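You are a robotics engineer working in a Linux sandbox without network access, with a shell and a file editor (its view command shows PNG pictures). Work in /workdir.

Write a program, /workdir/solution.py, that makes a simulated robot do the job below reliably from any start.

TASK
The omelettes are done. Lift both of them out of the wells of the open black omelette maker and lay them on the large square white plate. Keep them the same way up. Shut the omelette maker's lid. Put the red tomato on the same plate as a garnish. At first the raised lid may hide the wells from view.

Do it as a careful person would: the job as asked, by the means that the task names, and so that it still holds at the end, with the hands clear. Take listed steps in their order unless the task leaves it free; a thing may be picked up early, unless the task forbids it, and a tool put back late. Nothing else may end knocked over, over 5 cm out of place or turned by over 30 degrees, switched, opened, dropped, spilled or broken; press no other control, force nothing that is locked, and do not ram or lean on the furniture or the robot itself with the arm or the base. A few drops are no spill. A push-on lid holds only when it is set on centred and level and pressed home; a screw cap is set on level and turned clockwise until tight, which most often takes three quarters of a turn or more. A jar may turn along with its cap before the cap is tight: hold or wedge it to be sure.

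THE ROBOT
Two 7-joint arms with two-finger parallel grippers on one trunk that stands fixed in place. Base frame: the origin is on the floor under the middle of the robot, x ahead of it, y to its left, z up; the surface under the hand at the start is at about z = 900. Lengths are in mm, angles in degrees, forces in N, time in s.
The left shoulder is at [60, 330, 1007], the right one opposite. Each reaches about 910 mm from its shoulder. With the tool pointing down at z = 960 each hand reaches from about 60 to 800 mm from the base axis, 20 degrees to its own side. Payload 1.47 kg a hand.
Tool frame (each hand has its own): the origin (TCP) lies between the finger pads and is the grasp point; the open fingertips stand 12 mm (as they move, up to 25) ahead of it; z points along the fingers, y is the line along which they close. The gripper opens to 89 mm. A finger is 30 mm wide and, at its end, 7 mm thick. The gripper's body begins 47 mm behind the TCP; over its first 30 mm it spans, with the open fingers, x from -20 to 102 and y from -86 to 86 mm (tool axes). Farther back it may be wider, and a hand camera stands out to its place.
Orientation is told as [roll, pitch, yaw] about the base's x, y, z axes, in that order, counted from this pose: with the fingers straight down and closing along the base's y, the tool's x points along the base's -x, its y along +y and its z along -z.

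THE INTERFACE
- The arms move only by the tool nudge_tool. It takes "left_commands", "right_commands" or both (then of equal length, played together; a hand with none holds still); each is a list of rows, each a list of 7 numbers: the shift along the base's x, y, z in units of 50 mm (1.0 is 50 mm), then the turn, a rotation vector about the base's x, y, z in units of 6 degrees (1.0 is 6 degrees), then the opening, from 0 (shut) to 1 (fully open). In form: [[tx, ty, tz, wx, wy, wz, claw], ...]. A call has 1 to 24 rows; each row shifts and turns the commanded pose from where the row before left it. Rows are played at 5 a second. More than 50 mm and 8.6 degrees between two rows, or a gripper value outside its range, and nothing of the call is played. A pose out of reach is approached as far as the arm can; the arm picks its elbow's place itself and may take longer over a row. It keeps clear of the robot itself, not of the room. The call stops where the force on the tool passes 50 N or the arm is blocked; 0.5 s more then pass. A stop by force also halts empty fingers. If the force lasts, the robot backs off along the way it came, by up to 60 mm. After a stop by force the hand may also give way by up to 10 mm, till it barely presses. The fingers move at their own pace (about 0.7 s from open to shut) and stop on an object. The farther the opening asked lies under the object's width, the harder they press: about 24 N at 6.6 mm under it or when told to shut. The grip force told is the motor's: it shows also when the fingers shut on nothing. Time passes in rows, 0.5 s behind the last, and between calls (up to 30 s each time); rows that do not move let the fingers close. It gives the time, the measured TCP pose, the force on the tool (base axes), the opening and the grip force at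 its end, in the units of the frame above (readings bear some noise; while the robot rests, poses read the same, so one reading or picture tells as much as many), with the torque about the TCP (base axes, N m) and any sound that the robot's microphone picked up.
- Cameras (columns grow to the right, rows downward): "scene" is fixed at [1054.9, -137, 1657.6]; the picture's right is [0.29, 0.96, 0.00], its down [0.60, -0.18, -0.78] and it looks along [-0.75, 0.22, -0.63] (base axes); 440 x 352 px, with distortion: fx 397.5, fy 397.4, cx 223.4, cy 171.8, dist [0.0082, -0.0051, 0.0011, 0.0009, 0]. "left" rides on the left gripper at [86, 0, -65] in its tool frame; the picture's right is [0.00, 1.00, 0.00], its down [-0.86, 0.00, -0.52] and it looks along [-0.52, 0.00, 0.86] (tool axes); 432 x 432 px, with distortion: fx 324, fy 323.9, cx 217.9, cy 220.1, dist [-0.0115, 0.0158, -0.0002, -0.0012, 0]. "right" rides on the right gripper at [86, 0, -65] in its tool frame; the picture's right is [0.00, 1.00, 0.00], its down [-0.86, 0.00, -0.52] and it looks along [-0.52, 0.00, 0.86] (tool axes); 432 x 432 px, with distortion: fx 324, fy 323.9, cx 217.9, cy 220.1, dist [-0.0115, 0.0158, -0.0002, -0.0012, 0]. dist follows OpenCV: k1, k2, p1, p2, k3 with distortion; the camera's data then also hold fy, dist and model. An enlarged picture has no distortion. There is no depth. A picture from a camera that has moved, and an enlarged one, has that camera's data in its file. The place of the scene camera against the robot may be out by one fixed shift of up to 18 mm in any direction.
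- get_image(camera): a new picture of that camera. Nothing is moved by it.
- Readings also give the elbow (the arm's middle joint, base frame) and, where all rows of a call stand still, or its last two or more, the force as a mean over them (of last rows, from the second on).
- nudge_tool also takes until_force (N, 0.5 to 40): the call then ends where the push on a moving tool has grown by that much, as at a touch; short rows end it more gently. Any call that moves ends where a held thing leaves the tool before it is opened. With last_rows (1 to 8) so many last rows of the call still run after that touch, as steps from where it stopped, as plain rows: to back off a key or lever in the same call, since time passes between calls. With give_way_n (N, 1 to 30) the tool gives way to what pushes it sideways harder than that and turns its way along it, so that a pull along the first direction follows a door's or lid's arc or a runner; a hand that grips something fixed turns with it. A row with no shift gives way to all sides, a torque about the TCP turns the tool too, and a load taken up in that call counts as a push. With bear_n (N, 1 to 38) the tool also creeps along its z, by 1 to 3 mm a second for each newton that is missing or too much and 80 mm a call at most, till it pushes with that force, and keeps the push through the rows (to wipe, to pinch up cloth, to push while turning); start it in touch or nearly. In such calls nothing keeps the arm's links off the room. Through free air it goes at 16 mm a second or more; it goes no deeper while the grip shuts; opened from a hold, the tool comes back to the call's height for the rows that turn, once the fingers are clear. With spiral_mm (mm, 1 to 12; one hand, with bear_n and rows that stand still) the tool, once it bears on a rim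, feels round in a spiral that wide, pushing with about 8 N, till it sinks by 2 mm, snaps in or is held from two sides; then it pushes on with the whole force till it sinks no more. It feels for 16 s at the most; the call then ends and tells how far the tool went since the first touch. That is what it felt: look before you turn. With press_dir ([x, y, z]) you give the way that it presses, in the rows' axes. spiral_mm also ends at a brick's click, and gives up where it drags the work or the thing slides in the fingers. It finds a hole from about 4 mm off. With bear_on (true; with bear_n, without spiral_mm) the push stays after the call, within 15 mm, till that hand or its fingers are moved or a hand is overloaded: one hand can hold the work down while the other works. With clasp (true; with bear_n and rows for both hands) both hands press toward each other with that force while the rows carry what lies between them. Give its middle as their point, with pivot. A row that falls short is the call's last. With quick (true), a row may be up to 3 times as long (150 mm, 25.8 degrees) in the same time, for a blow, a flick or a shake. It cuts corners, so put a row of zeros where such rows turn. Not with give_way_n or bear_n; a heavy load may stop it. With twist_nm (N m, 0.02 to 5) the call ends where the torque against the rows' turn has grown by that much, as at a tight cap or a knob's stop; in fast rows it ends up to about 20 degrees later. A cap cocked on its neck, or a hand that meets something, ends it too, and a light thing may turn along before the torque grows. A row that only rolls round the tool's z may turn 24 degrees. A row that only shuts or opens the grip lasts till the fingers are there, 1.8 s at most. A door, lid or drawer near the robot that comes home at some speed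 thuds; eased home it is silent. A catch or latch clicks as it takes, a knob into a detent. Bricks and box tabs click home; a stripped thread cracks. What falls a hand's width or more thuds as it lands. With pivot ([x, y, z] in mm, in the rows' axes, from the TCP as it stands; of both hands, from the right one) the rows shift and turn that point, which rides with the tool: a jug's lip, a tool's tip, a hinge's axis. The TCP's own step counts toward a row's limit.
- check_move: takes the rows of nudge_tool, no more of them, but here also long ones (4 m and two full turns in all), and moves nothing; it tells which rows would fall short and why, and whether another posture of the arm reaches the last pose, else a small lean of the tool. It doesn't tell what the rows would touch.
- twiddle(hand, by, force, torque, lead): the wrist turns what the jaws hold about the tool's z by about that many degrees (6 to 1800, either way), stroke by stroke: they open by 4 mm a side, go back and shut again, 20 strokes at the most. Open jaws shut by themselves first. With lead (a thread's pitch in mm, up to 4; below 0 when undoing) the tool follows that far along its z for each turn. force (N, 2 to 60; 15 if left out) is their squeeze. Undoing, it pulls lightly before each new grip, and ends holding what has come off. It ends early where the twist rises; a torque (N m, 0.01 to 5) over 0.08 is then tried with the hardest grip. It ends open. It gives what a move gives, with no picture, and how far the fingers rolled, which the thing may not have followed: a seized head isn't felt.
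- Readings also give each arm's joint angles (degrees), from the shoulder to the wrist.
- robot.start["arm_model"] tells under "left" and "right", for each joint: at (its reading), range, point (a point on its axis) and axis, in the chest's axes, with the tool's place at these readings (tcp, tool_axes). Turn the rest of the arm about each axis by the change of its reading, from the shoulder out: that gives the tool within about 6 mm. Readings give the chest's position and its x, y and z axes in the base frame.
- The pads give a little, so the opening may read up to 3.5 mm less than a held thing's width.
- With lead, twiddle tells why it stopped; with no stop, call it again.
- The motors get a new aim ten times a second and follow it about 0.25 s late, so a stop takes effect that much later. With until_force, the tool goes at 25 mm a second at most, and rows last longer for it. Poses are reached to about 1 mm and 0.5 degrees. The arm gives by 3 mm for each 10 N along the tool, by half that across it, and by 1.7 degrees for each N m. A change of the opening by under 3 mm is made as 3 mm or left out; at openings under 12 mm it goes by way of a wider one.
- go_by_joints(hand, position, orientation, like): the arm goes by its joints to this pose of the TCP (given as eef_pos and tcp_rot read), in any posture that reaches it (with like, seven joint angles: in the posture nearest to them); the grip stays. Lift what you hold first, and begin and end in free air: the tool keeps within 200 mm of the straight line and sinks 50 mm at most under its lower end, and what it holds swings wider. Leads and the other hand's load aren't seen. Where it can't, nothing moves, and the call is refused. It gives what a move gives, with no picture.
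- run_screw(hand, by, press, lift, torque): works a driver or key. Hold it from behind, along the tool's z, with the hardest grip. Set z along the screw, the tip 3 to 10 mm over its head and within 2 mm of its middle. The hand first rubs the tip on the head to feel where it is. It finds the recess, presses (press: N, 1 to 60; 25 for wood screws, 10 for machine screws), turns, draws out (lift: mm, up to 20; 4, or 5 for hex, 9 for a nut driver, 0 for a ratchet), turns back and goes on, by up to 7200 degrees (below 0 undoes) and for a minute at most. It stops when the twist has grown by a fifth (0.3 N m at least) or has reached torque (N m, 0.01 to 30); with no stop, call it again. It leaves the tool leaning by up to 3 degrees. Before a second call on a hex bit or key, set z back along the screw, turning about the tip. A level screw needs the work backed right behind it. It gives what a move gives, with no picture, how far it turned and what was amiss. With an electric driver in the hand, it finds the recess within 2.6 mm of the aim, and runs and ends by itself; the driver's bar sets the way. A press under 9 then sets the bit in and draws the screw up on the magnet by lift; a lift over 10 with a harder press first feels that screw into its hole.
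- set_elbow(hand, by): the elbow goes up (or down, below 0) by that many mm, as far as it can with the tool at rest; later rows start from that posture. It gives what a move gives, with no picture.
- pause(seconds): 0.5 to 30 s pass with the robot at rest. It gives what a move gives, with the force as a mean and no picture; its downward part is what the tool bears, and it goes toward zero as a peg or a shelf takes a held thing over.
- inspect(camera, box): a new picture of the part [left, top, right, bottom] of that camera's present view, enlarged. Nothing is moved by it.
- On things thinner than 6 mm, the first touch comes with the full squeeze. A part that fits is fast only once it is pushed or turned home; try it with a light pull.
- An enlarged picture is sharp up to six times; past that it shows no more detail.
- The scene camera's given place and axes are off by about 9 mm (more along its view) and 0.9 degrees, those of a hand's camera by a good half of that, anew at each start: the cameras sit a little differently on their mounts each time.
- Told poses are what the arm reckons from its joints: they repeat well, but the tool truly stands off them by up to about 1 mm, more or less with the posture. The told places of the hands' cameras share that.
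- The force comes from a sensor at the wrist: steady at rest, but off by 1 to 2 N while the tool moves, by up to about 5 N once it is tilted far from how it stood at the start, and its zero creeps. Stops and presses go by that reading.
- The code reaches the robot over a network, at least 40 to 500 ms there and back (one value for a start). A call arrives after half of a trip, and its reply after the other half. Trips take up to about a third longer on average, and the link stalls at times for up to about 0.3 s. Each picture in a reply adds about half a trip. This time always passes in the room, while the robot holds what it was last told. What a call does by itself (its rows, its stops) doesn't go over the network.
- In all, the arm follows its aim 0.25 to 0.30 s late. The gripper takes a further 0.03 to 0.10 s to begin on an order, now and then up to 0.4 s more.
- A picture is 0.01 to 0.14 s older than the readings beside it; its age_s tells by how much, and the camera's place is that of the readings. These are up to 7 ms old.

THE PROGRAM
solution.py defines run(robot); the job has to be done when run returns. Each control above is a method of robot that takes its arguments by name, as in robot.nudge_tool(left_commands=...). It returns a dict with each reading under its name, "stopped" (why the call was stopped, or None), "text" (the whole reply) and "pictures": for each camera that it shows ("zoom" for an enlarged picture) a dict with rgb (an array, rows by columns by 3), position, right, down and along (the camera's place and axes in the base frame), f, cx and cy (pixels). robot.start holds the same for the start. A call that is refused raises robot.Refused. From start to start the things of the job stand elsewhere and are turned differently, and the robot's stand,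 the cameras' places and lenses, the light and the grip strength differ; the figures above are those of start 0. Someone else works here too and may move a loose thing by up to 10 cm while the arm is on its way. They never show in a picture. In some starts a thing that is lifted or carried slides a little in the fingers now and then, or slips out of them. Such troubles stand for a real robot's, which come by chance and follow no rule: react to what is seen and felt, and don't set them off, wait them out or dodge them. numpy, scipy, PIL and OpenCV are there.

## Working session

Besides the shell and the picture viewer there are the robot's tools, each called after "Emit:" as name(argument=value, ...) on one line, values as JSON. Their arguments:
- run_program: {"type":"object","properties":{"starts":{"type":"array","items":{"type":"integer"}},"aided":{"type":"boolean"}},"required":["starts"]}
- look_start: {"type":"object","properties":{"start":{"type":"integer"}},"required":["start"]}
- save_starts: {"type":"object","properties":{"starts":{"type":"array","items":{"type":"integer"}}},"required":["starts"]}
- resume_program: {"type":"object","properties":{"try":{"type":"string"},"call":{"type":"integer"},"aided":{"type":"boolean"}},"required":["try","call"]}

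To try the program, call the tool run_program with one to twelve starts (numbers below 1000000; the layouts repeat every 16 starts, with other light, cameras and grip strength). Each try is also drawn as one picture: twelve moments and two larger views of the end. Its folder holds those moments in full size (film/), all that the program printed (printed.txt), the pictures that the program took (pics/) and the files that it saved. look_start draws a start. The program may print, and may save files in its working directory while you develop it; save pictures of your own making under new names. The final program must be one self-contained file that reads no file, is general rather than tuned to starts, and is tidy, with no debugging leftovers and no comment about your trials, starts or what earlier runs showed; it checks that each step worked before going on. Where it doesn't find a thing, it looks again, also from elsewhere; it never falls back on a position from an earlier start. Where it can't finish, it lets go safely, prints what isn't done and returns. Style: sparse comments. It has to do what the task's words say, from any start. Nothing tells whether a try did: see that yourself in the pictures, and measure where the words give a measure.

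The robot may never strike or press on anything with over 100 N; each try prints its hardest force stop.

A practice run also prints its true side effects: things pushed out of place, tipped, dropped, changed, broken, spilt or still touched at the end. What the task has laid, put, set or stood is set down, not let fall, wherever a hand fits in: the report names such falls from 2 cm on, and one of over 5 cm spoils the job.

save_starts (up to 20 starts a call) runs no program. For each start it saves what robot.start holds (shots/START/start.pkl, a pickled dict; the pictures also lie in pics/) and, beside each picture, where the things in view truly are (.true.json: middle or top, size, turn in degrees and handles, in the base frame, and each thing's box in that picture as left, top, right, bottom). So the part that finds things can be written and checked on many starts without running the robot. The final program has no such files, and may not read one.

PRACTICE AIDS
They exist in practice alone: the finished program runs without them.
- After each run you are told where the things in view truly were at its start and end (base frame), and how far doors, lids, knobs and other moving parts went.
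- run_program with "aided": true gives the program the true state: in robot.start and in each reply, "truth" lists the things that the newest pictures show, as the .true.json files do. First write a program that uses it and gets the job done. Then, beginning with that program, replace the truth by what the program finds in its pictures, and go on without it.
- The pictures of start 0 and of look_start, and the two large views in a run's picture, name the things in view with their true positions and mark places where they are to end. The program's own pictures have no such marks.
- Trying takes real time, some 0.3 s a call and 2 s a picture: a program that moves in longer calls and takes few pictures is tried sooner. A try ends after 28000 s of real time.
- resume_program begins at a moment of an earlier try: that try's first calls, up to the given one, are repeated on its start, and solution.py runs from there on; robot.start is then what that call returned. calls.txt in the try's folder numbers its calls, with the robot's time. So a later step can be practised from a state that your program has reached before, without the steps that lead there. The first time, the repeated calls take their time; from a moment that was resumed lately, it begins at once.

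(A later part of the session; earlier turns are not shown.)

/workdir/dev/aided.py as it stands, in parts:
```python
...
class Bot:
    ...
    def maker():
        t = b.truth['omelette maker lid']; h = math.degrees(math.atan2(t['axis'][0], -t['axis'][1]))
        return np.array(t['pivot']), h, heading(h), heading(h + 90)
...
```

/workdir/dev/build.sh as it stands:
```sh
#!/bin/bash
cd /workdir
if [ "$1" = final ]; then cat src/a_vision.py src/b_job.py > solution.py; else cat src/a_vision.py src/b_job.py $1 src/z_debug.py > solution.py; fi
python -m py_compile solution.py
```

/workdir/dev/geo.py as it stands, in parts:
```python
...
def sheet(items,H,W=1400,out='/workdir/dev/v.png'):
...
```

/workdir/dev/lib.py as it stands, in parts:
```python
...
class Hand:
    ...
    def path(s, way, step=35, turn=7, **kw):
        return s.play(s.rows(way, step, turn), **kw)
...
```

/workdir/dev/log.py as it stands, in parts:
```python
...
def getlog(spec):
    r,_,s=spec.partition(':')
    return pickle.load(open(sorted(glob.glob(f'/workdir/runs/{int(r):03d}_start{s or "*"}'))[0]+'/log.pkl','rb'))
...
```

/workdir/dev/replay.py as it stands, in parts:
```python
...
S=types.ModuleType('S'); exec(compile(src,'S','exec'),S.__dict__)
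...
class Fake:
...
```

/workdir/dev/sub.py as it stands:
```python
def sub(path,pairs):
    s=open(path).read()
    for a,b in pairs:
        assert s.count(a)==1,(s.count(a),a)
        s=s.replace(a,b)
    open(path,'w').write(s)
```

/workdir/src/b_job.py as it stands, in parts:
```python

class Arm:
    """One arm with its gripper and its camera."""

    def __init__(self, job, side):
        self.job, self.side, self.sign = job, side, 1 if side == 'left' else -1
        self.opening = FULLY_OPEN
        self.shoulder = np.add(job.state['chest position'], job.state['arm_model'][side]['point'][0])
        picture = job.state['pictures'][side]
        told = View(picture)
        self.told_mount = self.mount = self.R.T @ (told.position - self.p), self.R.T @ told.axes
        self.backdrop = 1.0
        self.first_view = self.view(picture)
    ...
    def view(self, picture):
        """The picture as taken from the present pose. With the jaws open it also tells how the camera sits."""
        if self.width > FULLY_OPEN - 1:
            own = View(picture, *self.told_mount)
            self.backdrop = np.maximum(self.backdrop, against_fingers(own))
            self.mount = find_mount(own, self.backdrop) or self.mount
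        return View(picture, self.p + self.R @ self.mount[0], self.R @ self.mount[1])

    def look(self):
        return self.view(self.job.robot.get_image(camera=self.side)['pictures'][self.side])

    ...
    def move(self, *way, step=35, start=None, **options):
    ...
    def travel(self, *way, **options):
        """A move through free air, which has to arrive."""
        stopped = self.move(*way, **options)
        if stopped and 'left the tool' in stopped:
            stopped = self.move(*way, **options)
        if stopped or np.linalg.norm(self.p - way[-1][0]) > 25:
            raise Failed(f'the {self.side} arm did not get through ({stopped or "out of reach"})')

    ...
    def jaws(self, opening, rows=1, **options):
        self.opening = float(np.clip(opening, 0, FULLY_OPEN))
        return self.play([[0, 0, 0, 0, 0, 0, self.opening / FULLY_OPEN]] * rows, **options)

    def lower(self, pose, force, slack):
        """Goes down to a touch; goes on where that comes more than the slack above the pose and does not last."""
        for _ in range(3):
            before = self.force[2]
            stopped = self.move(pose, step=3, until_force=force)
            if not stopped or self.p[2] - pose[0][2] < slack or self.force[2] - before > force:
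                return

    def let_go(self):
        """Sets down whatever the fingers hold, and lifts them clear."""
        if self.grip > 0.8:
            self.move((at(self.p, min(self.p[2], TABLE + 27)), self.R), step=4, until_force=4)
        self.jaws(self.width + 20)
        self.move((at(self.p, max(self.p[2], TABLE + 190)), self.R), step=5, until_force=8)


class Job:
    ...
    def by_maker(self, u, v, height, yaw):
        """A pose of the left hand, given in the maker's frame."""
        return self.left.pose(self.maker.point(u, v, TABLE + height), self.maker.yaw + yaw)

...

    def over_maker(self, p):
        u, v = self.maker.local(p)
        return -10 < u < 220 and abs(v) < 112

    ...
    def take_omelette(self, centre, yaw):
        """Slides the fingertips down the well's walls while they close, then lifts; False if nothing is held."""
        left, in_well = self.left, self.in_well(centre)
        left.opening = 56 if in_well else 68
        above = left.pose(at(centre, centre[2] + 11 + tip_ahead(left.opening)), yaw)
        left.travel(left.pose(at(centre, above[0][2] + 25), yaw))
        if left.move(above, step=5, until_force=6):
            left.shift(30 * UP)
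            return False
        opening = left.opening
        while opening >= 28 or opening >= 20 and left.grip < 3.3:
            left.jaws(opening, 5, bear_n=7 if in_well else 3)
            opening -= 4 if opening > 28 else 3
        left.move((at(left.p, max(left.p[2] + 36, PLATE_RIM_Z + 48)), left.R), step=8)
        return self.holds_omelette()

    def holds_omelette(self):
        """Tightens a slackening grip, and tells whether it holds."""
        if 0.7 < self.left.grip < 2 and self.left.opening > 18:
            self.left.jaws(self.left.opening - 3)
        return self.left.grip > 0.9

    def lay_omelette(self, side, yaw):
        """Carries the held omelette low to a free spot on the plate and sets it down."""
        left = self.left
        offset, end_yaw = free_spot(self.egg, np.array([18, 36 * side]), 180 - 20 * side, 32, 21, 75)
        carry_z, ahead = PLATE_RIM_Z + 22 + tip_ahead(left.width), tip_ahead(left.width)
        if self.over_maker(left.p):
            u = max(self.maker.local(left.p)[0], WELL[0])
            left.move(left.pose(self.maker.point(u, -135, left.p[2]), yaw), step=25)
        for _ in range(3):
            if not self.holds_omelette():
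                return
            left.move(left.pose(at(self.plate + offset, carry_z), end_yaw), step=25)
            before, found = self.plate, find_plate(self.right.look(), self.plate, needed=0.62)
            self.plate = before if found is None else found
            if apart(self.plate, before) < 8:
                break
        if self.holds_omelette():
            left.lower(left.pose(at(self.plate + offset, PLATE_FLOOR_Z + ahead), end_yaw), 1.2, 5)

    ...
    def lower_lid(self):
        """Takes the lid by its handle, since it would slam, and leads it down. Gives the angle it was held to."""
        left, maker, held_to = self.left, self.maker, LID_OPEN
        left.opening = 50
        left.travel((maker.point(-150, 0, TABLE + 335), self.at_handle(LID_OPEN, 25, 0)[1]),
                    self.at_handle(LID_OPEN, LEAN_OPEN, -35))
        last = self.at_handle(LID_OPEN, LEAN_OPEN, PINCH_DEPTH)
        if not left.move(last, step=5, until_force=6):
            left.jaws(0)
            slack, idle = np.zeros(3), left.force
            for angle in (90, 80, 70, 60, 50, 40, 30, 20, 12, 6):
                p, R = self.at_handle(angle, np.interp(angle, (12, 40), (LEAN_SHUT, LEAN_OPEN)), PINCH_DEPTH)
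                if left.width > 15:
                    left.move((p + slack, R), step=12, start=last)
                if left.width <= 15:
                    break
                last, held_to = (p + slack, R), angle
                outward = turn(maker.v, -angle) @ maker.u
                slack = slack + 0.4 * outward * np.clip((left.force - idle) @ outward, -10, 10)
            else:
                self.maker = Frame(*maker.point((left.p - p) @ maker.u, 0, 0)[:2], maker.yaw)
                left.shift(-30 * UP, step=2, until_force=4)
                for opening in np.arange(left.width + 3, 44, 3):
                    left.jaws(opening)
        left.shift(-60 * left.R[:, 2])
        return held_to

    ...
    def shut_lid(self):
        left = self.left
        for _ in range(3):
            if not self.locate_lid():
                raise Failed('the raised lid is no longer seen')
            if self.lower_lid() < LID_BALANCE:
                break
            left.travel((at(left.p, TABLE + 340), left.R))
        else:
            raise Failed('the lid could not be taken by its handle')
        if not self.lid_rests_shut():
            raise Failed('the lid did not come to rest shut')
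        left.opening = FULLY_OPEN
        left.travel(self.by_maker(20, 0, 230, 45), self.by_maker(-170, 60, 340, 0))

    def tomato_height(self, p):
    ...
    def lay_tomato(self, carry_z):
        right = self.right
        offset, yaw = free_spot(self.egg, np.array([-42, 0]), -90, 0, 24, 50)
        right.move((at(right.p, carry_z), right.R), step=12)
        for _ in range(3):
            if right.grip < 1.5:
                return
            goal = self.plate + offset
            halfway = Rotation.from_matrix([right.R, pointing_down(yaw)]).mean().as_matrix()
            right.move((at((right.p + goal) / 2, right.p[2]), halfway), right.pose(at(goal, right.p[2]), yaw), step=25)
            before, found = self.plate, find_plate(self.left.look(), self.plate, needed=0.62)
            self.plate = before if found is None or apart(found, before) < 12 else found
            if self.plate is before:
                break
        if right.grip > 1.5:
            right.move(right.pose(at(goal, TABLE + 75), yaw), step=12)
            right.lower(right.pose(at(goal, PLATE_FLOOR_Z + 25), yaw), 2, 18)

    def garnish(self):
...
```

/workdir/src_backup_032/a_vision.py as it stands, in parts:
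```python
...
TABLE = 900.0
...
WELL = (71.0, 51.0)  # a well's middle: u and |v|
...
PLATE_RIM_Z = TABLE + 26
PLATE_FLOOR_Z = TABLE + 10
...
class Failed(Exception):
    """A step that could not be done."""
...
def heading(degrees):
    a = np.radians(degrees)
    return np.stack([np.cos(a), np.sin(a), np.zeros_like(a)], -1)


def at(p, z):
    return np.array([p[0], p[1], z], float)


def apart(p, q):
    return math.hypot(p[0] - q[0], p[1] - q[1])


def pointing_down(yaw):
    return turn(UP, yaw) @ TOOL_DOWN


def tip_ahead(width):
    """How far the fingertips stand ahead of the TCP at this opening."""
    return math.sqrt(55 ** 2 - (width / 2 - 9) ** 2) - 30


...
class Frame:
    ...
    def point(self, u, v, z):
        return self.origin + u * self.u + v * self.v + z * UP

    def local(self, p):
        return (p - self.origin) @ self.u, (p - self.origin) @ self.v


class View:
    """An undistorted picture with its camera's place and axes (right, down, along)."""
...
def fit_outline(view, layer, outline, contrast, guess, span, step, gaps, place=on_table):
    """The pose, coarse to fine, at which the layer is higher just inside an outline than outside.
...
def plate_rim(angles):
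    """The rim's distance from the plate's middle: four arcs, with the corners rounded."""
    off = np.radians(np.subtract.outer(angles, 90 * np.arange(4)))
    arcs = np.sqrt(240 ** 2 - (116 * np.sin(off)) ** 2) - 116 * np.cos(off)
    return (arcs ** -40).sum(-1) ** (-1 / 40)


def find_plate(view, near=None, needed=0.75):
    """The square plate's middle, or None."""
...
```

```bash
cd /workdir && ls; ls -d runs/* 2>/dev/null | tail -5; cat dev/lib.py; cat dev/inject.py; cat src/z_debug.py; cat dev/replay.py | head -60
```

```text
__pycache__
dev
pics
runs
shots
solution.py
src
src_backup_019
src_backup_032
start0
runs/040_start100
runs/041_start100
runs/042_start90
runs/043_start100
runs/044_start90
import math, pickle
import numpy as np, cv2
from scipy.spatial.transform import Rotation as Rot

DOWN = np.diag([-1.0, 1.0, -1.0])
def rot(axis, deg):
    axis = np.asarray(axis, float)
    return Rot.from_rotvec(axis / np.linalg.norm(axis) * math.radians(deg)).as_matrix()
def tool(yaw, lean=0.0):
    """lean>0: the wrist leans toward the camera side."""
    return rot([0, 0, 1], yaw) @ DOWN @ rot([0, 1, 0], -lean)
def rpy(R):
    return Rot.from_matrix(R @ DOWN).as_euler('xyz', degrees=True).tolist()

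class Hand:
    def __init__(s, bot, side):
        s.bot, s.side = bot, side
        s.claw = min(1.0, s.width / 89)
    def __getattr__(s, k):
        r = s.bot.last
        if k == 'p': return np.array(r[s.side + '_eef_pos'], float)
        if k == 'R': return Rot.from_euler('xyz', r[s.side + '_tcp_rot'], degrees=True).as_matrix() @ DOWN
        if k == 'width': return r[s.side + '_width']
        if k == 'grip': return r[s.side + '_grip_force']
        if k == 'force': return np.array(r[s.side + '_wrist_force'])
        if k == 'q': return np.array(r[s.side + '_joint angles'])
        raise AttributeError(k)
    def rows(s, way, step=35, turn=7):
        p, R, out = s.p, s.R, []
        for q, Q in way:
            q = p if q is None else np.asarray(q, float)
            Q = R if Q is None else Q
            w = np.degrees(Rot.from_matrix(Q @ R.T).as_rotvec())
            n = max(1, math.ceil(max(np.linalg.norm(q - p) / step, np.linalg.norm(w) / turn)))
            out += [[*((q - p) / n / 50), *(w / n / 6), s.claw]] * n
            p, R = q, Q
        return [[float(x) for x in r] for r in out]
    def play(s, rows, **kw):
        for i in range(0, len(rows), 24):
            r = s.bot.call('nudge_tool', **{s.side + '_commands': rows[i:i + 24]}, **kw)
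            if r['stopped']: break
        return r
    def move(s, p=None, R=None, step=35, turn=7, **kw):
        return s.play(s.rows([(p, R)], step, turn), **kw)
    def path(s, way, step=35, turn=7, **kw):
        return s.play(s.rows(way, step, turn), **kw)
    def jaws(s, mm, n=1):
        s.claw = float(np.clip(mm / 89, 0, 1))
        return s.play([[0, 0, 0, 0, 0, 0, s.claw]] * n)
    def say(s, tag=''):
        r = s.bot.last
        print(tag, 't', r['clock'], 'p', s.p, 'rot', r[s.side + '_tcp_rot'], 'F', s.force, 'T', r[s.side + '_torque'], 'w', s.width, 'g', s.grip, 'stop', r['stopped'])

class Bot:
    def __init__(s, robot):
        s.robot, s.last, s.pics = robot, robot.start, {}
        s.left, s.right = Hand(s, 'left'), Hand(s, 'right')
    def call(s, name, **kw):
        r = getattr(s.robot, name)(**kw)
        if 'left_eef_pos' in r: s.last = r
        return r
    def pic(s, cam, name, box=None):
        if box is None:
            r = s.robot.get_image(camera=cam); p = r['pictures'][cam]
        else:
            r = s.robot.inspect(camera=cam, box=[int(b) for b in box]); p = r['pictures']['zoom']
        p = dict(p); p['truth'] = r.get('truth'); p['state'] = {k: v for k, v in s.last.items() if k not in ('pictures', 'text', 'truth', 'arm_model')}
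        s.pics[name] = p
        pickle.dump(s.pics, open('pics.pkl', 'wb'))
        return p

def reach(w):
    return 12 + math.sqrt(55 ** 2 - (w / 2 - 9) ** 2) - 42.04
UP = np.array([0, 0, 1.0])


import sys as _s
# (function, n-th move in it, fraction of the way) chosen by the start's right-hand place
PLAN = @PLAN@
_move = Arm.move
_seen = {}
_todo = None
def _inj(self, *way, **kw):
    global _todo
    if _todo is None: _todo = PLAN(np.random.default_rng(int(abs(self.job.robot.start["left_eef_pos"][0] * 1000 + self.job.robot.start["right_eef_pos"][1] * 10))))
    who = _s._getframe(1).f_code.co_name
    holding = self.grip > 0.9
    if holding: _seen[who] = _seen.get(who, 0) + 1
    for t in _todo:
        if holding and t[0] == who and t[1] == _seen[who]:
            p, R = self.p, self.R
            q, Q = way[-1]
            f = t[2]
            S = Rotation.from_rotvec(f * Rotation.from_matrix(Q @ R.T).as_rotvec()).as_matrix() @ R
            _move(self, (p + f * (q - p), S), step=kw.get('step', 35))
            o = self.opening
            self.jaws(self.width + 22, 2); (who == 'lower_lid') and _move(self, (self.p - 45 * self.R[:, 2], self.R)); self.jaws(o)
            print('INJECTED', t, self.p.round(), self.grip)
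            return 'stopped: the held thing left the tool'
    return _move(self, *way, **kw)
Arm.move = _inj


import pickle as _pk, sys as _sys, traceback as _tb
_run = run
class _Rec:
    def __init__(s, robot):
        s._r, s.start, s.Refused, s.log = robot, robot.start, robot.Refused, [('start', {}, robot.start, '')]
    def __getattr__(s, name):
        def f(**kw):
            who = '<'.join(fr.name for fr in _tb.extract_stack()[-2::-1] if fr.name not in ('play', 'move', 'run', '<module>', '_run'))
            r = getattr(s._r, name)(**kw)
            s.log.append((name, kw, r, '<'.join(who.split('<')[:3])))
            if r.get('stopped') and ('until_force' not in kw or 'left the tool' in r['stopped']): print(len(s.log) - 1, who.split('<')[:2], r['stopped'][:90])
            if 'heard' in r.get('text', ''): print(len(s.log) - 1, who.split('<')[:2], 'heard', r['text'].split('heard')[1][:20].strip())
            return r
        return f
def run(robot):
    rec = _Rec(robot)
    try: _run(rec)
    finally: _pk.dump(rec.log, open('log.pkl', 'wb'))
# replay a logged run through the present sources, as far as the calls agree in kind
import sys,types; sys.path.insert(0,'/workdir/dev')
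from log import *
src=open('/workdir/src/a_vision.py').read()+open('/workdir/src/b_job.py').read()
S=types.ModuleType('S'); exec(compile(src,'S','exec'),S.__dict__)
class Done(BaseException): pass
class Fake:
    class Refused(Exception): pass
    def __init__(s,L): s.L,s.i,s.start=L,0,L[0][2]
    def __getattr__(s,n):
        def f(**kw):
            s.i+=1
            if s.i>=len(s.L) or s.L[s.i][0]!=n: raise Done(s.i)
            return s.L[s.i][2]
        return f
def spy(F,names):
    for n in names:
        def w(f,n):
            def g(*a,**k):
                r=f(*a,**k); print(F.i,n,(r.origin,round(r.yaw,1)) if isinstance(r,S.Frame) else len(r) if n=='egg_on_plate' else (r[0],round(float(r[2]),2)) if n=='find_mount' else r); return r
            return g
        setattr(S,n,w(getattr(S,n),n))
if __name__=='__main__':
    F=Fake(getlog(sys.argv[1])); spy(F,sys.argv[2:])
    try: S.run(F)
    except Done as e: print('ends at',e)
```

```bash
cd /workdir && ls runs | tr '\n' ' '; echo; cat dev/log.py; ls runs/039_start100 runs/039_start100/pics | head -80; find runs -name log.pkl | wc -l; cat dev/sub.py; cat dev/stats.py
```

```text
002_start0 003_start0 004_start0 005_start0 006_start0 007_start0 008_start0 009_start0 010_start0 011_start0 012_start0 013_start0 014_start0 015_start7 016_start1 016_start11 016_start2 016_start3 016_start4 016_start5 018_start32 018_start43 019_start38 019_start40 019_start41 019_start42 019_start43 019_start44 020_start45 020_start46 020_start47 020_start48 020_start49 020_start50 020_start51 020_start52 020_start53 020_start54 021_start48 022_start48 023_start48 024_start48 025_start48 026_start48 027_start45 027_start48 028_start46 028_start47 028_start49 028_start50 028_start51 028_start52 029_start45 029_start46 029_start49 030_start45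 030_start46 030_start53 030_start54 031_start55 031_start56 031_start57 031_start58 031_start59 031_start60 031_start61 031_start62 031_start63 031_start64 031_start65 031_start66 032_start67 032_start68 032_start69 032_start70 032_start71 032_start72 032_start73 032_start74 033_start45 033_start46 033_start47 033_start48 033_start49 033_start50 033_start51 034_start45 034_start47 034_start51 035_start75 035_start76 035_start77 035_start78 035_start79 035_start80 035_start81 035_start82 035_start83 035_start84 035_start85 035_start86 036_start1203 036_start20411 036_start314159 036_start500002 036_start654321 036_start77777 036_start808086 036_start87 036_start88 036_start89 036_start90 036_start999983 037_start654321 037_start90 038_start90 039_start100 039_start101 039_start102 039_start91 039_start92 039_start93 039_start94 039_start95 039_start96 039_start97 039_start98 039_start99 040_start100 041_start100 042_start90 043_start100 044_start90 
import sys,pickle,glob,numpy as np
sys.path[:0]=['/workdir/dev']
from geo import sheet
np.set_printoptions(precision=1,suppress=True,linewidth=200)
def getlog(spec):
    r,_,s=spec.partition(':')
    return pickle.load(open(sorted(glob.glob(f'/workdir/runs/{int(r):03d}_start{s or "*"}'))[0]+'/log.pkl','rb'))
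if __name__=='__main__':
    L=getlog(sys.argv[1])
    if sys.argv[2]=='pics':
        idx=[int(a) for a in sys.argv[4:]] or [i for i,e in enumerate(L) if e[0]=='get_image']
        sheet([(f'{i} {L[i][3].split("<")[1] if "<" in L[i][3] else ""}',next(iter(L[i][2]['pictures'].values()))['rgb']) for i in idx],int(sys.argv[3]))
    else:
        a,b=int(sys.argv[2]),int(sys.argv[3])
        for i,(n,kw,r,who) in enumerate(L):
            if not a<=i<=b: continue
            if n=='nudge_tool':
                sd='left' if 'left_commands' in kw else 'right'
                print(i,r['clock'],sd[0],'<'.join(who.split('<')[:2]),np.array(r[sd+'_eef_pos']),np.array(r[sd+'_tcp_rot']).round(),'F',np.array(r[sd+'_wrist_force']),'w',r[sd+'_width'],'g',r[sd+'_grip_force'],(r['stopped'] or '')[26:60],'THUD' if 'heard' in r['text'] else '')
            else: print(i,n,kw if n!='start' else '',who.split('<')[1:2])
runs/039_start100:
calls.txt
film
film.png
pics
printed.txt
solution.py

runs/039_start100/pics:
000_left.json
000_left.png
000_right.json
000_right.png
000_scene.json
000_scene.png
002_right.json
002_right.png
004_left.json
004_left.png
007_left.json
007_left.png
009_left.json
009_left.png
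013_left.json
013_left.png
015_left.json
015_left.png
035_right.json
035_right.png
042_right.json
042_right.png
045_left.json
045_left.png
063_right.json
063_right.png
073_right.json
073_right.png
077_left.json
077_left.png
108_right.json
108_right.png
110_right.json
110_right.png
113_right.json
113_right.png
116_right.json
116_right.png
119_right.json
119_right.png
129_left.json
129_left.png
140_right.json
140_right.png
66
def sub(path,pairs):
    s=open(path).read()
    for a,b in pairs:
        assert s.count(a)==1,(s.count(a),a)
        s=s.replace(a,b)
    open(path,'w').write(s)
import sys,glob,pickle,numpy as np
np.set_printoptions(precision=1,suppress=True,linewidth=200)
for r in sys.argv[1:]:
  for d in sorted(glob.glob(f'/workdir/runs/{int(r):03d}_start*')):
    try: L=pickle.load(open(d+'/log.pkl','rb'))
    except Exception: continue
    tg=[e[2]['right_grip_force'] for e in L if e[0]=='nudge_tool' and 'tomato' in e[3] and 'right_commands' in e[1]]
    og=[e[2]['left_grip_force'] for e in L if e[0]=='nudge_tool' and 'omelette' in e[3] and 'left_commands' in e[1]]
    ol=[e[2]['left_grip_force'] for e in L if e[0]=='nudge_tool' and 'lay_omelette' in e[3] and 'left_commands' in e[1]]
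    print(d[-12:], 'tomato max',max(tg or [0]),'om max',max(og or [0]),'carry',ol)
```

```bash
cd /workdir && cat > dev/u7.py <<'EOF'
import sys,glob; sys.path.insert(0,'/workdir/dev')
from replay import *
from geo import sheet
S.print=lambda *a,**k:None
pics=[]
for spec in sys.argv[1:]:
    L=getlog(spec); out=[]
    plate=None
    for i,(n,kw,r,who) in enumerate(L):
        if n!='get_image': continue
        cam=kw['camera']; pic=r['pictures'][cam]
        if 'watch_plate' in who:
            f=S.find_plate(S.View(pic),plate)
            if f is not None: plate=f
        elif 'lay_' in who:
            v=S.View(pic)
            angles=np.arange(0.0,360.0,5.0)
            outline=S.heading(angles)*S.plate_rim(angles)[:,None]+S.PLATE_RIM_Z*S.UP,S.heading(angles)
            pose,score=S.fit_outline(v,np.log(v.rgb.min(-1)+40),outline,0.04,(*plate[:2],0),(120,120,45),(8,8,15),(8,5,3,2.5))
            out.append(f'{cam[0]} {score:.2f} d{S.apart(pose,plate):.0f}')
            pics.append((f'{spec} {cam} {score:.2f}',pic['rgb']))
    print(spec,out)
sheet(pics[:12],3)
EOF
python dev/u7.py 32:67 32:68 32:69 32:70 32:71 32:72 32:73 32:74 31:55 31:56 31:57 31:58 31:59 31:60 31:61 31:62; grep -n "def sheet" -A12 dev/geo.py
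```

```text
30:def sheet(items,H,W=1400,out='/workdir/dev/v.png'):
31-    ims=[]
32-    for n,im in items:
33-        if im.ndim==2: im=np.dstack([im]*3)
34-        im=im[:,:,::-1].astype(np.uint8)
35-        im=cv2.resize(im,(int(im.shape[1]*H/im.shape[0]),H),interpolation=cv2.INTER_AREA if H<im.shape[0] else cv2.INTER_CUBIC)
36-        im=np.ascontiguousarray(im); cv2.putText(im,str(n),(3,14),0,0.5,(0,0,255),1); ims.append(im)
37-    rows=[[]]
38-    for im in ims:
39-        if rows[-1] and sum(i.shape[1] for i in rows[-1])+im.shape[1]>W: rows.append([])
40-        rows[-1].append(im)
41-    rows=[np.hstack(r) for r in rows]; w=max(r.shape[1] for r in rows)
42-    cv2.imwrite(out,np.vstack([np.pad(r,((0,0),(0,w-r.shape[1]),(0,0))) for r in rows]))Traceback (most recent call last):
  File "/workdir/dev/u7.py", line 19, in <module>
    pose,score=S.fit_outline(v,np.log(v.rgb.min(-1)+40),outline,0.04,(*plate[:2],0),(120,120,45),(8,8,15),(8,5,3,2.5))
                                                                       ~~~~~^^^^
TypeError: 'NoneType' object is not subscriptable
```

```bash
cd /workdir && sed -i "s/^    plate=None$/    plate=S.find_plate(S.View(L[0][2]['pictures']['right']))/; s/sheet(pics\[:12\],3)/sheet(pics[:12],330)/" dev/u7.py && sed -i "s/if 'watch_plate' in who:/if 'watch_plate' in who or ('find_things' in who and cam=='right'):/" dev/u7.py && python dev/u7.py 32:67 32:68 32:69 32:70 32:71 32:72 32:73 32:74 31:55 31:56 31:57 31:58 31:59 31:60 31:61 31:62
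```

```text
Traceback (most recent call last):
  File "/workdir/dev/u7.py", line 19, in <module>
    pose,score=S.fit_outline(v,np.log(v.rgb.min(-1)+40),outline,0.04,(*plate[:2],0),(120,120,45),(8,8,15),(8,5,3,2.5))
                                                                       ~~~~~^^^^
TypeError: 'NoneType' object is not subscriptable
```

```bash
cd /workdir && python dev/log.py 32:67 0 200 | grep get_image; python - <<'EOF'
import sys; sys.path.insert(0,'/workdir/dev')
from replay import *
L=getlog('32:67')
print([ (i,e[3]) for i,e in enumerate(L) if e[0]=='get_image'])
print(S.find_plate(S.View(L[0][2]['pictures']['right'])))
EOF
```

```text
2 get_image {'camera': 'right'} ['watch_plate']
4 get_image {'camera': 'left'} ['locate_lid']
6 get_image {'camera': 'left'} ['serve_omelettes']
8 get_image {'camera': 'left'} ['serve_omelettes']
12 get_image {'camera': 'left'} ['sight_omelette']
27 get_image {'camera': 'right'} ['lay_omelette']
33 get_image {'camera': 'right'} ['watch_plate']
35 get_image {'camera': 'left'} ['sight_omelette']
50 get_image {'camera': 'right'} ['lay_omelette']
56 get_image {'camera': 'right'} ['watch_plate']
59 get_image {'camera': 'left'} ['locate_lid']
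84 get_image {'camera': 'right'} ['watch_plate']
86 get_image {'camera': 'right'} ['take_tomato']
88 get_image {'camera': 'right'} ['take_tomato']
91 get_image {'camera': 'right'} ['take_tomato']
93 get_image {'camera': 'right'} ['take_tomato']
102 get_image {'camera': 'left'} ['lay_tomato']
109 get_image {'camera': 'right'} ['watch_plate']
[(2, 'look<watch_plate<find_things'), (4, 'look<locate_lid<find_things'), (6, 'look<serve_omelettes<_run_code'), (8, 'look<serve_omelettes<_run_code'), (12, 'look<sight_omelette<serve_omelette'), (27, 'look<lay_omelette<serve_omelette'), (33, 'look<watch_plate<serve_omelette'), (35, 'look<sight_omelette<serve_omelette'), (50, 'look<lay_omelette<serve_omelette'), (56, 'look<watch_plate<serve_omelette'), (59, 'look<locate_lid<shut_lid'), (84, 'look<watch_plate<search_tomato'), (86, 'look<take_tomato<garnish'), (88, 'look<take_tomato<garnish'), (91, 'look<take_tomato<garnish'), (93, 'look<take_tomato<garnish'), (102, 'look<lay_tomato<garnish'), (109, 'look<watch_plate<search_tomato')]
None
```

```bash
cd /workdir && cat > dev/u7.py <<'EOF'
import sys,glob; sys.path.insert(0,'/workdir/dev')
from replay import *
from geo import sheet
pics=[]
for spec in sys.argv[1:]:
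    L=getlog(spec); out=[]
    job=S.Job(Fake(L)); plate=S.find_plate(job.right.first_view)
    for i,(n,kw,r,who) in enumerate(L):
        if n=='nudge_tool': job.state=r
        if n!='get_image': continue
        cam=kw['camera']; pic=r['pictures'][cam]
        v=getattr(job,cam).view(pic)
        if 'watch_plate' in who or ('find_things' in who and cam=='right'):
            f=S.find_plate(v,plate)
            if f is not None: plate=f
        elif 'lay_' in who:
            angles=np.arange(0.0,360.0,5.0)
            outline=S.heading(angles)*S.plate_rim(angles)[:,None]+S.PLATE_RIM_Z*S.UP,S.heading(angles)
            pose,score=S.fit_outline(v,np.log(v.rgb.min(-1)+40),outline,0.04,(*plate[:2],0),(120,120,45),(8,8,15),(8,5,3,2.5))
            out.append(f'{cam[0]} {score:.2f} d{S.apart(pose,plate):.0f}')
            pics.append((f'{spec} {cam} {score:.2f}',pic['rgb']))
    print(spec,out,flush=True)
sheet(pics[:12],330)
EOF
python dev/u7.py 32:67 32:68 32:69 32:70 32:71 32:72 32:73 32:74 31:55 31:56 31:57 31:58 31:59 31:60 31:61 31:62
```

```text
32:67 ['r 0.66 d4', 'r 0.73 d1', 'l 0.44 d2']
32:68 ['r 0.79 d1', 'r 0.81 d0', 'l 0.35 d12']
32:69 ['r 0.74 d1', 'r 0.75 d2', 'l 0.43 d3']
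32:70 ['r 0.77 d0', 'r 0.80 d0', 'l 0.37 d7']
32:71 ['r 0.75 d1', 'r 0.81 d1', 'l 0.40 d8']
32:72 ['r 0.77 d4', 'r 0.77 d1', 'l 0.43 d4']
32:73 ['r 0.78 d1', 'r 0.78 d1', 'l 0.42 d5']
32:74 ['r 0.80 d1', 'r 0.78 d1', 'l 0.43 d1']
31:55 ['r 0.79 d1', 'r 0.83 d1', 'l 0.44 d7']
31:56 ['r 0.78 d1', 'r 0.79 d1', 'l 0.42 d4']
31:57 ['r 0.80 d1', 'r 0.77 d1', 'l 0.43 d9']
31:58 ['r 0.75 d2', 'r 0.77 d1', 'l 0.47 d2']
31:59 ['r 0.75 d1', 'r 0.73 d1', 'l 0.42 d6']
31:60 ['r 0.81 d0', 'r 0.78 d0', 'l 0.40 d3']
31:61 ['r 0.79 d0', 'r 0.81 d0', 'l 0.37 d11']
31:62 ['r 0.78 d0', 'r 0.77 d1', 'l 0.38 d8']
```

View /workdir/dev/v.png

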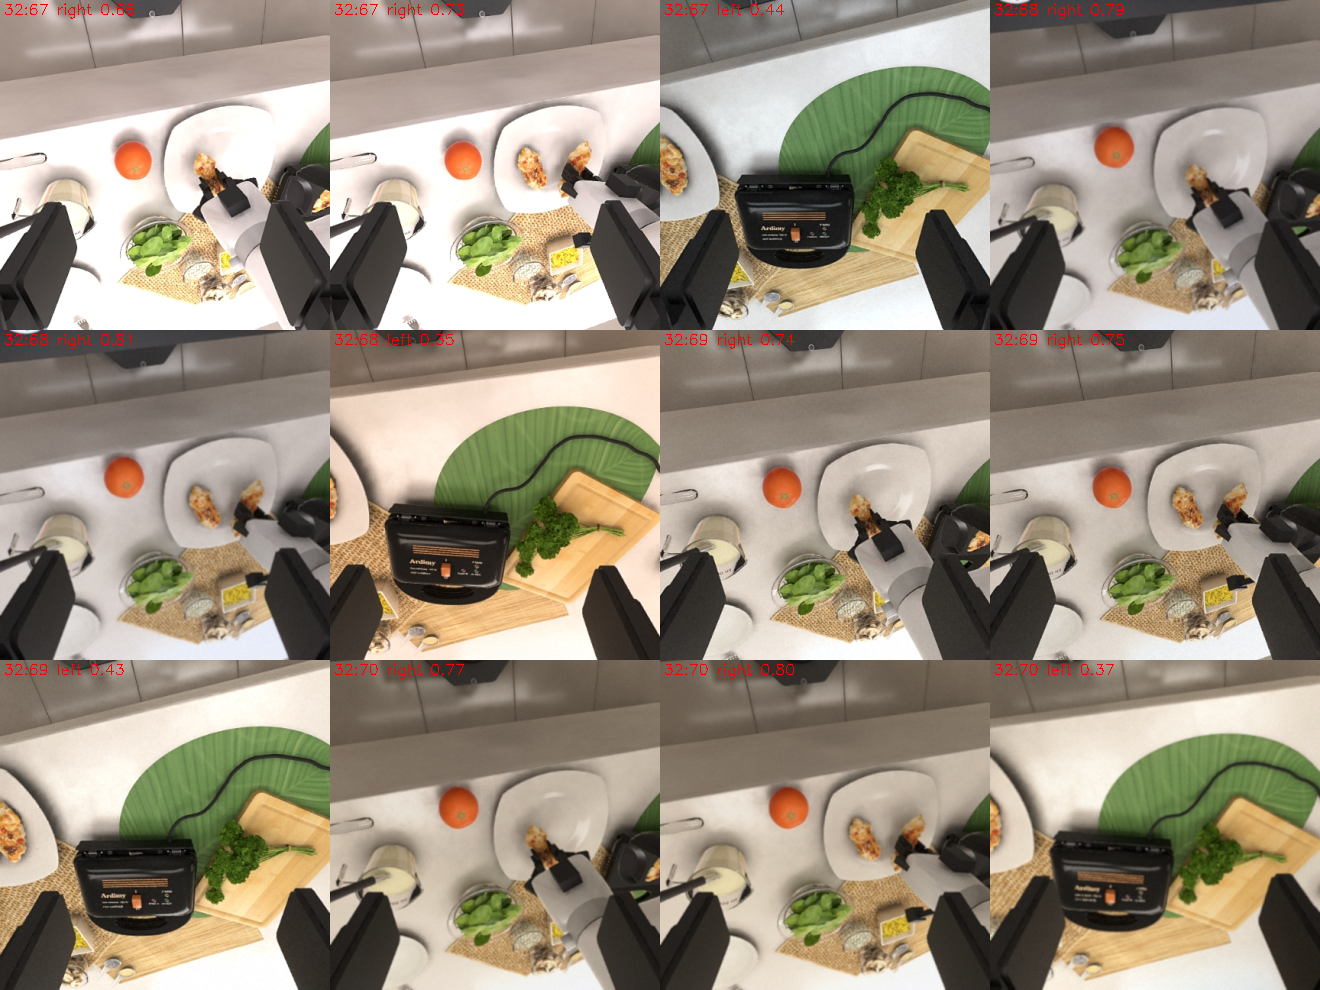

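```bash
cd /workdir && cp -r src src_backup_039 && python - <<'EOF'
import sys; sys.path.insert(0,'dev')
from sub import sub
sub('src/b_job.py',[
('''

class Arm:
''','''

def slipped(stopped):
    return 'left the tool' in (stopped or '')


class Arm:
'''),
('''        if stopped and 'left the tool' in stopped:
''','''        if slipped(stopped):
'''),
('''    def lower(self, pose, force, slack):
        """Goes down to a touch; goes on where that comes more than the slack above the pose and does not last."""
        for _ in range(3):
''','''    def holds(self):
        """Tightens a slackening grip, and tells whether it holds."""
        if 0.7 < self.grip < 2 and self.opening > 18:
            self.jaws(self.opening - 3)
        return self.grip > 0.9

    def carry(self, pose, step):
        """Takes a held thing all the way to this pose, also past a slip that the grip survives; False if it is lost."""
        for _ in range(6):
            stopped = self.move(pose, step=step)
            if not self.holds():
                return False
            if not stopped:
                return True
            if not slipped(stopped):
                break
        raise Failed(f'the {self.side} arm did not get through ({stopped})')

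    def lower(self, pose, force, slack):
        """Goes down to a touch; goes on where that comes more than the slack above the pose and does not last."""
        for _ in range(6):
'''),
('''            self.move((at(self.p, min(self.p[2], TABLE + 27)), self.R), step=4, until_force=4)
''','''            self.lower((at(self.p, min(self.p[2], TABLE + 27)), self.R), 4, 20)
'''),
('''    def over_maker(self, p):
''','''    def carry_to_plate(self, arm, offset, z, yaw):
        """Carries a thing over its spot, and after it if the other hand sees the plate moved; False if it is lost."""
        watcher = self.right if arm is self.left else self.left
        for _ in range(4):
            if not arm.carry(arm.pose(at(self.plate + offset, z), yaw), 25):
                return False
            found = find_plate(watcher.look(), self.plate, needed=0.55)
            if found is None or apart(found, self.plate) < 12:
                return True
            self.plate = found
        raise Failed('the square plate does not stay in its place')

    def over_maker(self, p):
'''),
('''        left.move((at(left.p, max(left.p[2] + 36, PLATE_RIM_Z + 48)), left.R), step=8)
        return self.holds_omelette()

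    def holds_omelette(self):
        """Tightens a slackening grip, and tells whether it holds."""
        if 0.7 < self.left.grip < 2 and self.left.opening > 18:
            self.left.jaws(self.left.opening - 3)
        return self.left.grip > 0.9
''','''        return left.carry((at(left.p, max(left.p[2] + 36, PLATE_RIM_Z + 48)), left.R), 8)
'''),
('''        carry_z, ahead = PLATE_RIM_Z + 22 + tip_ahead(left.width), tip_ahead(left.width)
        if self.over_maker(left.p):
            u = max(self.maker.local(left.p)[0], WELL[0])
            left.move(left.pose(self.maker.point(u, -135, left.p[2]), yaw), step=25)
        for _ in range(3):
            if not self.holds_omelette():
                return
            left.move(left.pose(at(self.plate + offset, carry_z), end_yaw), step=25)
            before, found = self.plate, find_plate(self.right.look(), self.plate, needed=0.62)
            self.plate = before if found is None else found
            if apart(self.plate, before) < 8:
                break
        if self.holds_omelette():
''','''        ahead = tip_ahead(left.width)
        past_maker = self.maker.point(max(self.maker.local(left.p)[0], WELL[0]), -135, left.p[2])
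        if self.over_maker(left.p) and not left.carry(left.pose(past_maker, yaw), 25):
            return
        if self.carry_to_plate(left, offset, PLATE_RIM_Z + 22 + ahead, end_yaw):
'''),
('''                if left.width > 15:
                    left.move((p + slack, R), step=12, start=last)
                if left.width <= 15:
                    break
                last, held_to = (p + slack, R), angle
''','''                stopped = left.width > 15 and left.move((p + slack, R), step=12, start=last)
                if left.width <= 15:
                    break
                last, held_to = None if stopped else (p + slack, R), angle
'''),
('''        left.travel(self.by_maker(20, 0, 230, 45), self.by_maker(-170, 60, 340, 0))
''','''        lookout = left.pose(at(self.plate + (-190, 300, 0), TABLE + 340), 0, roll=-25)
        left.travel(self.by_maker(20, 0, 230, 45), lookout)
'''),
('''        right.move((at(right.p, carry_z), right.R), step=12)
        for _ in range(3):
            if right.grip < 1.5:
                return
            goal = self.plate + offset
            halfway = Rotation.from_matrix([right.R, pointing_down(yaw)]).mean().as_matrix()
            right.move((at((right.p + goal) / 2, right.p[2]), halfway), right.pose(at(goal, right.p[2]), yaw), step=25)
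            before, found = self.plate, find_plate(self.left.look(), self.plate, needed=0.62)
            self.plate = before if found is None or apart(found, before) < 12 else found
            if self.plate is before:
                break
        if right.grip > 1.5:
            right.move(right.pose(at(goal, TABLE + 75), yaw), step=12)
            right.lower(right.pose(at(goal, PLATE_FLOOR_Z + 25), yaw), 2, 18)
''','''        if right.carry((at(right.p, carry_z), right.R), 12) and self.carry_to_plate(right, offset, carry_z, yaw):
            spot = self.plate + offset
            if right.carry(right.pose(at(spot, TABLE + 75), yaw), 12):
                right.lower(right.pose(at(spot, PLATE_FLOOR_Z + 25), yaw), 2, 18)
'''),
])
EOF
dev/build.sh && awk 'length>120' src/*.py
```

```text
            who = '<'.join(fr.name for fr in _tb.extract_stack()[-2::-1] if fr.name not in ('play', 'move', 'run', '<module>', '_run'))
            if r.get('stopped') and ('until_force' not in kw or 'left the tool' in r['stopped']): print(len(s.log) - 1, who.split('<')[:2], r['stopped'][:90])
            if 'heard' in r.get('text', ''): print(len(s.log) - 1, who.split('<')[:2], 'heard', r['text'].split('heard')[1][:20].strip())
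```

Emit:
run_program(starts=[100,90,67,73])

```text
start 100: the program ran to its end; ended at 183 s after 109 calls; force stops 0; side effects: none; picture: runs/045_start100/film.png
truly, at the start (base frame, mm): omelette middle [575.0, 162.0, 948.0]; square dinner plate middle [445.0, -34.0, 915.0], turned 89.0 degrees; omelette middle [598.0, 262.0, 948.0]; omelette maker lid middle [489.0, 233.0, 1038.0], turned to 99.0 degrees (shut 0.0, open 99.0); tomato middle [352.0, -222.0, 934.0]; omelette maker switch middle [469.0, 238.0, 1032.0], turned to -11.0 degrees (shut -11.0, open 11.0); spinach leaf middle [546.0, -177.0, 979.0], turned -167.0 degrees; spinach leaf middle [559.0, -184.0, 975.0], turned -8.0 degrees; spinach leaf middle [554.0, -203.0, 968.0], turned -20.0 degrees; spinach leaf middle [564.0, -185.0, 970.0], turned -38.0 degrees; spinach leaf middle [571.0, -215.0, 984.0], turned 131.0 degrees; spinach leaf middle [553.0, -179.0, 954.0], turned 68.0 degrees; spinach leaf middle [595.0, -179.0, 988.0], turned -95.0 degrees; spinach leaf middle [578.0, -153.0, 958.0], turned -119.0 degrees; spinach leaf middle [588.0, -189.0, 978.0], turned -87.0 degrees; spinach leaf middle [598.0, -159.0, 971.0], turned 100.0 degrees
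truly, at the end (base frame, mm): omelette middle [463.0, -74.0, 919.0]; square dinner plate middle [446.0, -34.0, 915.0], turned 89.0 degrees; omelette middle [463.0, -3.0, 919.0]; omelette maker lid middle [605.0, 209.0, 970.0], turned to -0.0 degrees (shut 0.0, open 99.0); tomato middle [401.0, -46.0, 942.0]; small whisk middle [427.0, -379.0, 982.0], turned 91.0 degrees; measuring jug middle [446.0, -365.0, 941.0], turned -112.0 degrees; spinach leaf middle [546.0, -177.0, 979.0], turned -167.0 degrees; spinach leaf middle [571.0, -215.0, 984.0], turned 131.0 degrees; spinach leaf middle [554.0, -203.0, 968.0], turned -20.0 degrees; spinach leaf middle [559.0, -184.0, 975.0], turned -8.0 degrees; spinach leaf middle [553.0, -179.0, 954.0], turned 68.0 degrees; spinach leaf middle [566.0, -230.0, 958.0], turned 164.0 degrees; omelette maker switch middle [603.0, 210.0, 991.0], turned to -11.0 degrees (shut -11.0, open 11.0); spinach leaf middle [589.0, -227.0, 977.0], turned 142.0 degrees; spinach leaf middle [582.0, -244.0, 970.0], turned 97.0 degrees
truly, parts that move: omelette maker lid turns from 0 (shut) to 99 (open) degrees: 99 at the start, -0 to 99 on the way, -0 at the end; omelette maker switch turns from -11 (shut) to 11 (open) degrees: -11 at the start, -11 to -11 on the way, -11 at the end
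74 ['jaws', 'lower_lid'] heard : thud
Both omelettes and the tomato are on the plate, and the lid is shut.

start 90: the program ran to its end; ended at 179 s after 108 calls; force stops 0; side effects: none; picture: runs/045_start90/film.png
truly, at the start (base frame, mm): omelette middle [625.0, 112.0, 948.0]; square dinner plate middle [496.0, -84.0, 915.0], turned 89.0 degrees; omelette middle [648.0, 212.0, 948.0]; omelette maker lid middle [539.0, 183.0, 1038.0], turned to 99.0 degrees (shut 0.0, open 99.0); tomato middle [449.0, -275.0, 934.0]; omelette maker switch middle [519.0, 188.0, 1032.0], turned to -11.0 degrees (shut -11.0, open 11.0); spinach leaf middle [596.0, -227.0, 979.0], turned -167.0 degrees; spinach leaf middle [609.0, -234.0, 975.0], turned -8.0 degrees
truly, at the end (base frame, mm): omelette middle [514.0, -121.0, 919.0]; square dinner plate middle [496.0, -84.0, 915.0], turned 89.0 degrees; omelette middle [515.0, -50.0, 919.0]; omelette maker lid middle [655.0, 161.0, 970.0], turned to -0.0 degrees (shut 0.0, open 99.0); tomato middle [451.0, -83.0, 942.0]; small whisk middle [477.0, -429.0, 982.0], turned 91.0 degrees; measuring jug middle [496.0, -415.0, 941.0], turned -112.0 degrees; spinach leaf middle [596.0, -227.0, 979.0], turned -167.0 degrees; spinach leaf middle [621.0, -265.0, 984.0], turned 131.0 degrees; spinach leaf middle [604.0, -253.0, 968.0], turned -20.0 degrees; spinach leaf middle [609.0, -234.0, 975.0], turned -8.0 degrees; spinach leaf middle [603.0, -229.0, 954.0], turned 68.0 degrees; omelette maker switch middle [653.0, 161.0, 991.0], turned to -11.0 degrees (shut -11.0, open 11.0); spinach leaf middle [616.0, -280.0, 958.0], turned 164.0 degrees; spinach leaf middle [639.0, -277.0, 977.0], turned 142.0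 degrees; spinach leaf middle [632.0, -294.0, 970.0], turned 97.0 degrees
truly, parts that move: omelette maker lid turns from 0 (shut) to 99 (open) degrees: 99 at the start, -0 to 99 on the way, -0 at the end; omelette maker switch turns from -11 (shut) to 11 (open) degrees: -11 at the start, -11 to -11 on the way, -11 at the end
73 ['jaws', 'lower_lid'] heard : thud
Both omelettes and the tomato are on the plate, and the lid is shut.

start 67: the program ran to its end; ended at 198 s after 110 calls; force stops 0; side effects: none; picture: runs/045_start67/film.png
truly, at the start (base frame, mm): omelette middle [625.0, 112.0, 948.0]; square dinner plate middle [497.0, -85.0, 915.0], turned 88.0 degrees; omelette middle [648.0, 212.0, 948.0]; omelette maker lid middle [539.0, 183.0, 1038.0], turned to 99.0 degrees (shut 0.0, open 99.0); tomato middle [438.0, -264.0, 934.0]; omelette maker switch middle [519.0, 188.0, 1032.0], turned to -11.0 degrees (shut -11.0, open 11.0); spinach leaf middle [596.0, -227.0, 979.0], turned -167.0 degrees; omelette maker middle [670.0, 154.0, 933.0], turned 77.0 degrees; spinach leaf middle [609.0, -234.0, 975.0], turned -8.0 degrees; spinach leaf middle [604.0, -253.0, 968.0], turned -20.0 degrees; spinach leaf middle [603.0, -229.0, 954.0], turned 68.0 degrees
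truly, at the end (base frame, mm): omelette middle [502.0, -123.0, 919.0]; square dinner plate middle [497.0, -85.0, 915.0], turned 88.0 degrees; omelette middle [504.0, -47.0, 919.0]; omelette maker lid middle [654.0, 159.0, 970.0], turned to -0.0 degrees (shut 0.0, open 99.0); tomato middle [446.0, -92.0, 942.0]; small whisk middle [477.0, -429.0, 982.0], turned 91.0 degrees; measuring jug middle [496.0, -415.0, 941.0], turned -112.0 degrees; spinach leaf middle [596.0, -227.0, 979.0], turned -167.0 degrees; spinach leaf middle [621.0, -265.0, 984.0], turned 131.0 degrees; spinach leaf middle [604.0, -253.0, 968.0], turned -20.0 degrees; spinach leaf middle [609.0, -234.0, 975.0], turned -8.0 degrees; spinach leaf middle [603.0, -229.0, 954.0], turned 68.0 degrees; omelette maker switch middle [652.0, 159.0, 991.0], turned to -11.0 degrees (shut -11.0, open 11.0); spinach leaf middle [616.0, -280.0, 958.0], turned 164.0 degrees; spinach leaf middle [639.0, -277.0, 977.0], turned 142.0 degrees; spinach leaf middle [632.0, -294.0, 970.0], turned 97.0 degrees
truly, parts that move: omelette maker lid turns from 0 (shut) to 99 (open) degrees: 99 at the start, -0 to 99 on the way, -0 at the end; omelette maker switch turns from -11 (shut) to 11 (open) degrees: -11 at the start, -11 to -11 on the way, -11 at the end
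75 ['jaws', 'lower_lid'] heard : thud
Both omelettes and the tomato are on the plate, and the lid is shut.

start 73: the program ran to its end; ended at 219 s after 110 calls; force stops 0; side effects: none; picture: runs/045_start73/film.png
truly, at the start (base frame, mm): omelette middle [575.0, 112.0, 948.0]; square dinner plate middle [446.0, -84.0, 915.0], turned 89.0 degrees; omelette middle [598.0, 212.0, 948.0]; omelette maker lid middle [489.0, 184.0, 1038.0], turned to 99.0 degrees (shut 0.0, open 99.0); tomato middle [353.0, -263.0, 934.0]; omelette maker switch middle [469.0, 188.0, 1032.0], turned to -11.0 degrees (shut -11.0, open 11.0); spinach leaf middle [546.0, -227.0, 979.0], turned -167.0 degrees; omelette maker middle [620.0, 154.0, 933.0], turned 77.0 degrees; parsley bunch middle [565.0, 393.0, 962.0], turned 90.0 degrees; spinach leaf middle [559.0, -234.0, 975.0], turned -8.0 degrees; spinach leaf middle [564.0, -235.0, 970.0], turned -38.0 degrees; spinach leaf middle [554.0, -253.0, 968.0], turned -20.0 degrees; spinach leaf middle [553.0, -229.0, 954.0], turned 68.0 degrees; spinach leaf middle [571.0, -265.0, 984.0], turned 131.0 degrees; spinach leaf middle [595.0, -229.0, 988.0], turned -95.0 degrees; spinach leaf middle [578.0, -203.0, 958.0], turned -119.0 degrees
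truly, at the end (base frame, mm): omelette middle [464.0, -121.0, 919.0]; square dinner plate middle [446.0, -84.0, 915.0], turned 89.0 degrees; omelette middle [464.0, -48.0, 920.0]; omelette maker lid middle [604.0, 158.0, 970.0], turned to -0.0 degrees (shut 0.0, open 99.0); tomato middle [401.0, -83.0, 942.0]; small whisk middle [427.0, -429.0, 982.0], turned 91.0 degrees; measuring jug middle [447.0, -415.0, 941.0], turned -112.0 degrees; spinach leaf middle [546.0, -227.0, 979.0], turned -167.0 degrees; spinach leaf middle [571.0, -265.0, 984.0], turned 131.0 degrees; spinach leaf middle [554.0, -253.0, 968.0], turned -20.0 degrees; spinach leaf middle [559.0, -234.0, 975.0], turned -8.0 degrees; spinach leaf middle [553.0, -229.0, 954.0], turned 68.0 degrees; omelette maker switch middle [602.0, 159.0, 991.0], turned to -11.0 degrees (shut -11.0, open 11.0); spinach leaf middle [566.0, -280.0, 958.0], turned 164.0 degrees; spinach leaf middle [589.0, -277.0, 977.0], turned 142.0 degrees; spinach leaf middle [582.0, -293.0, 970.0], turned 97.0 degrees
truly, parts that move: omelette maker lid turns from 0 (shut) to 99 (open) degrees: 99 at the start, -0 to 99 on the way, -0 at the end; omelette maker switch turns from -11 (shut) to 11 (open) degrees: -11 at the start, -11 to -11 on the way, -11 at the end
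74 ['jaws', 'lower_lid'] heard : thud
Both omelettes and the tomato are on the plate, and the lid is shut.
```

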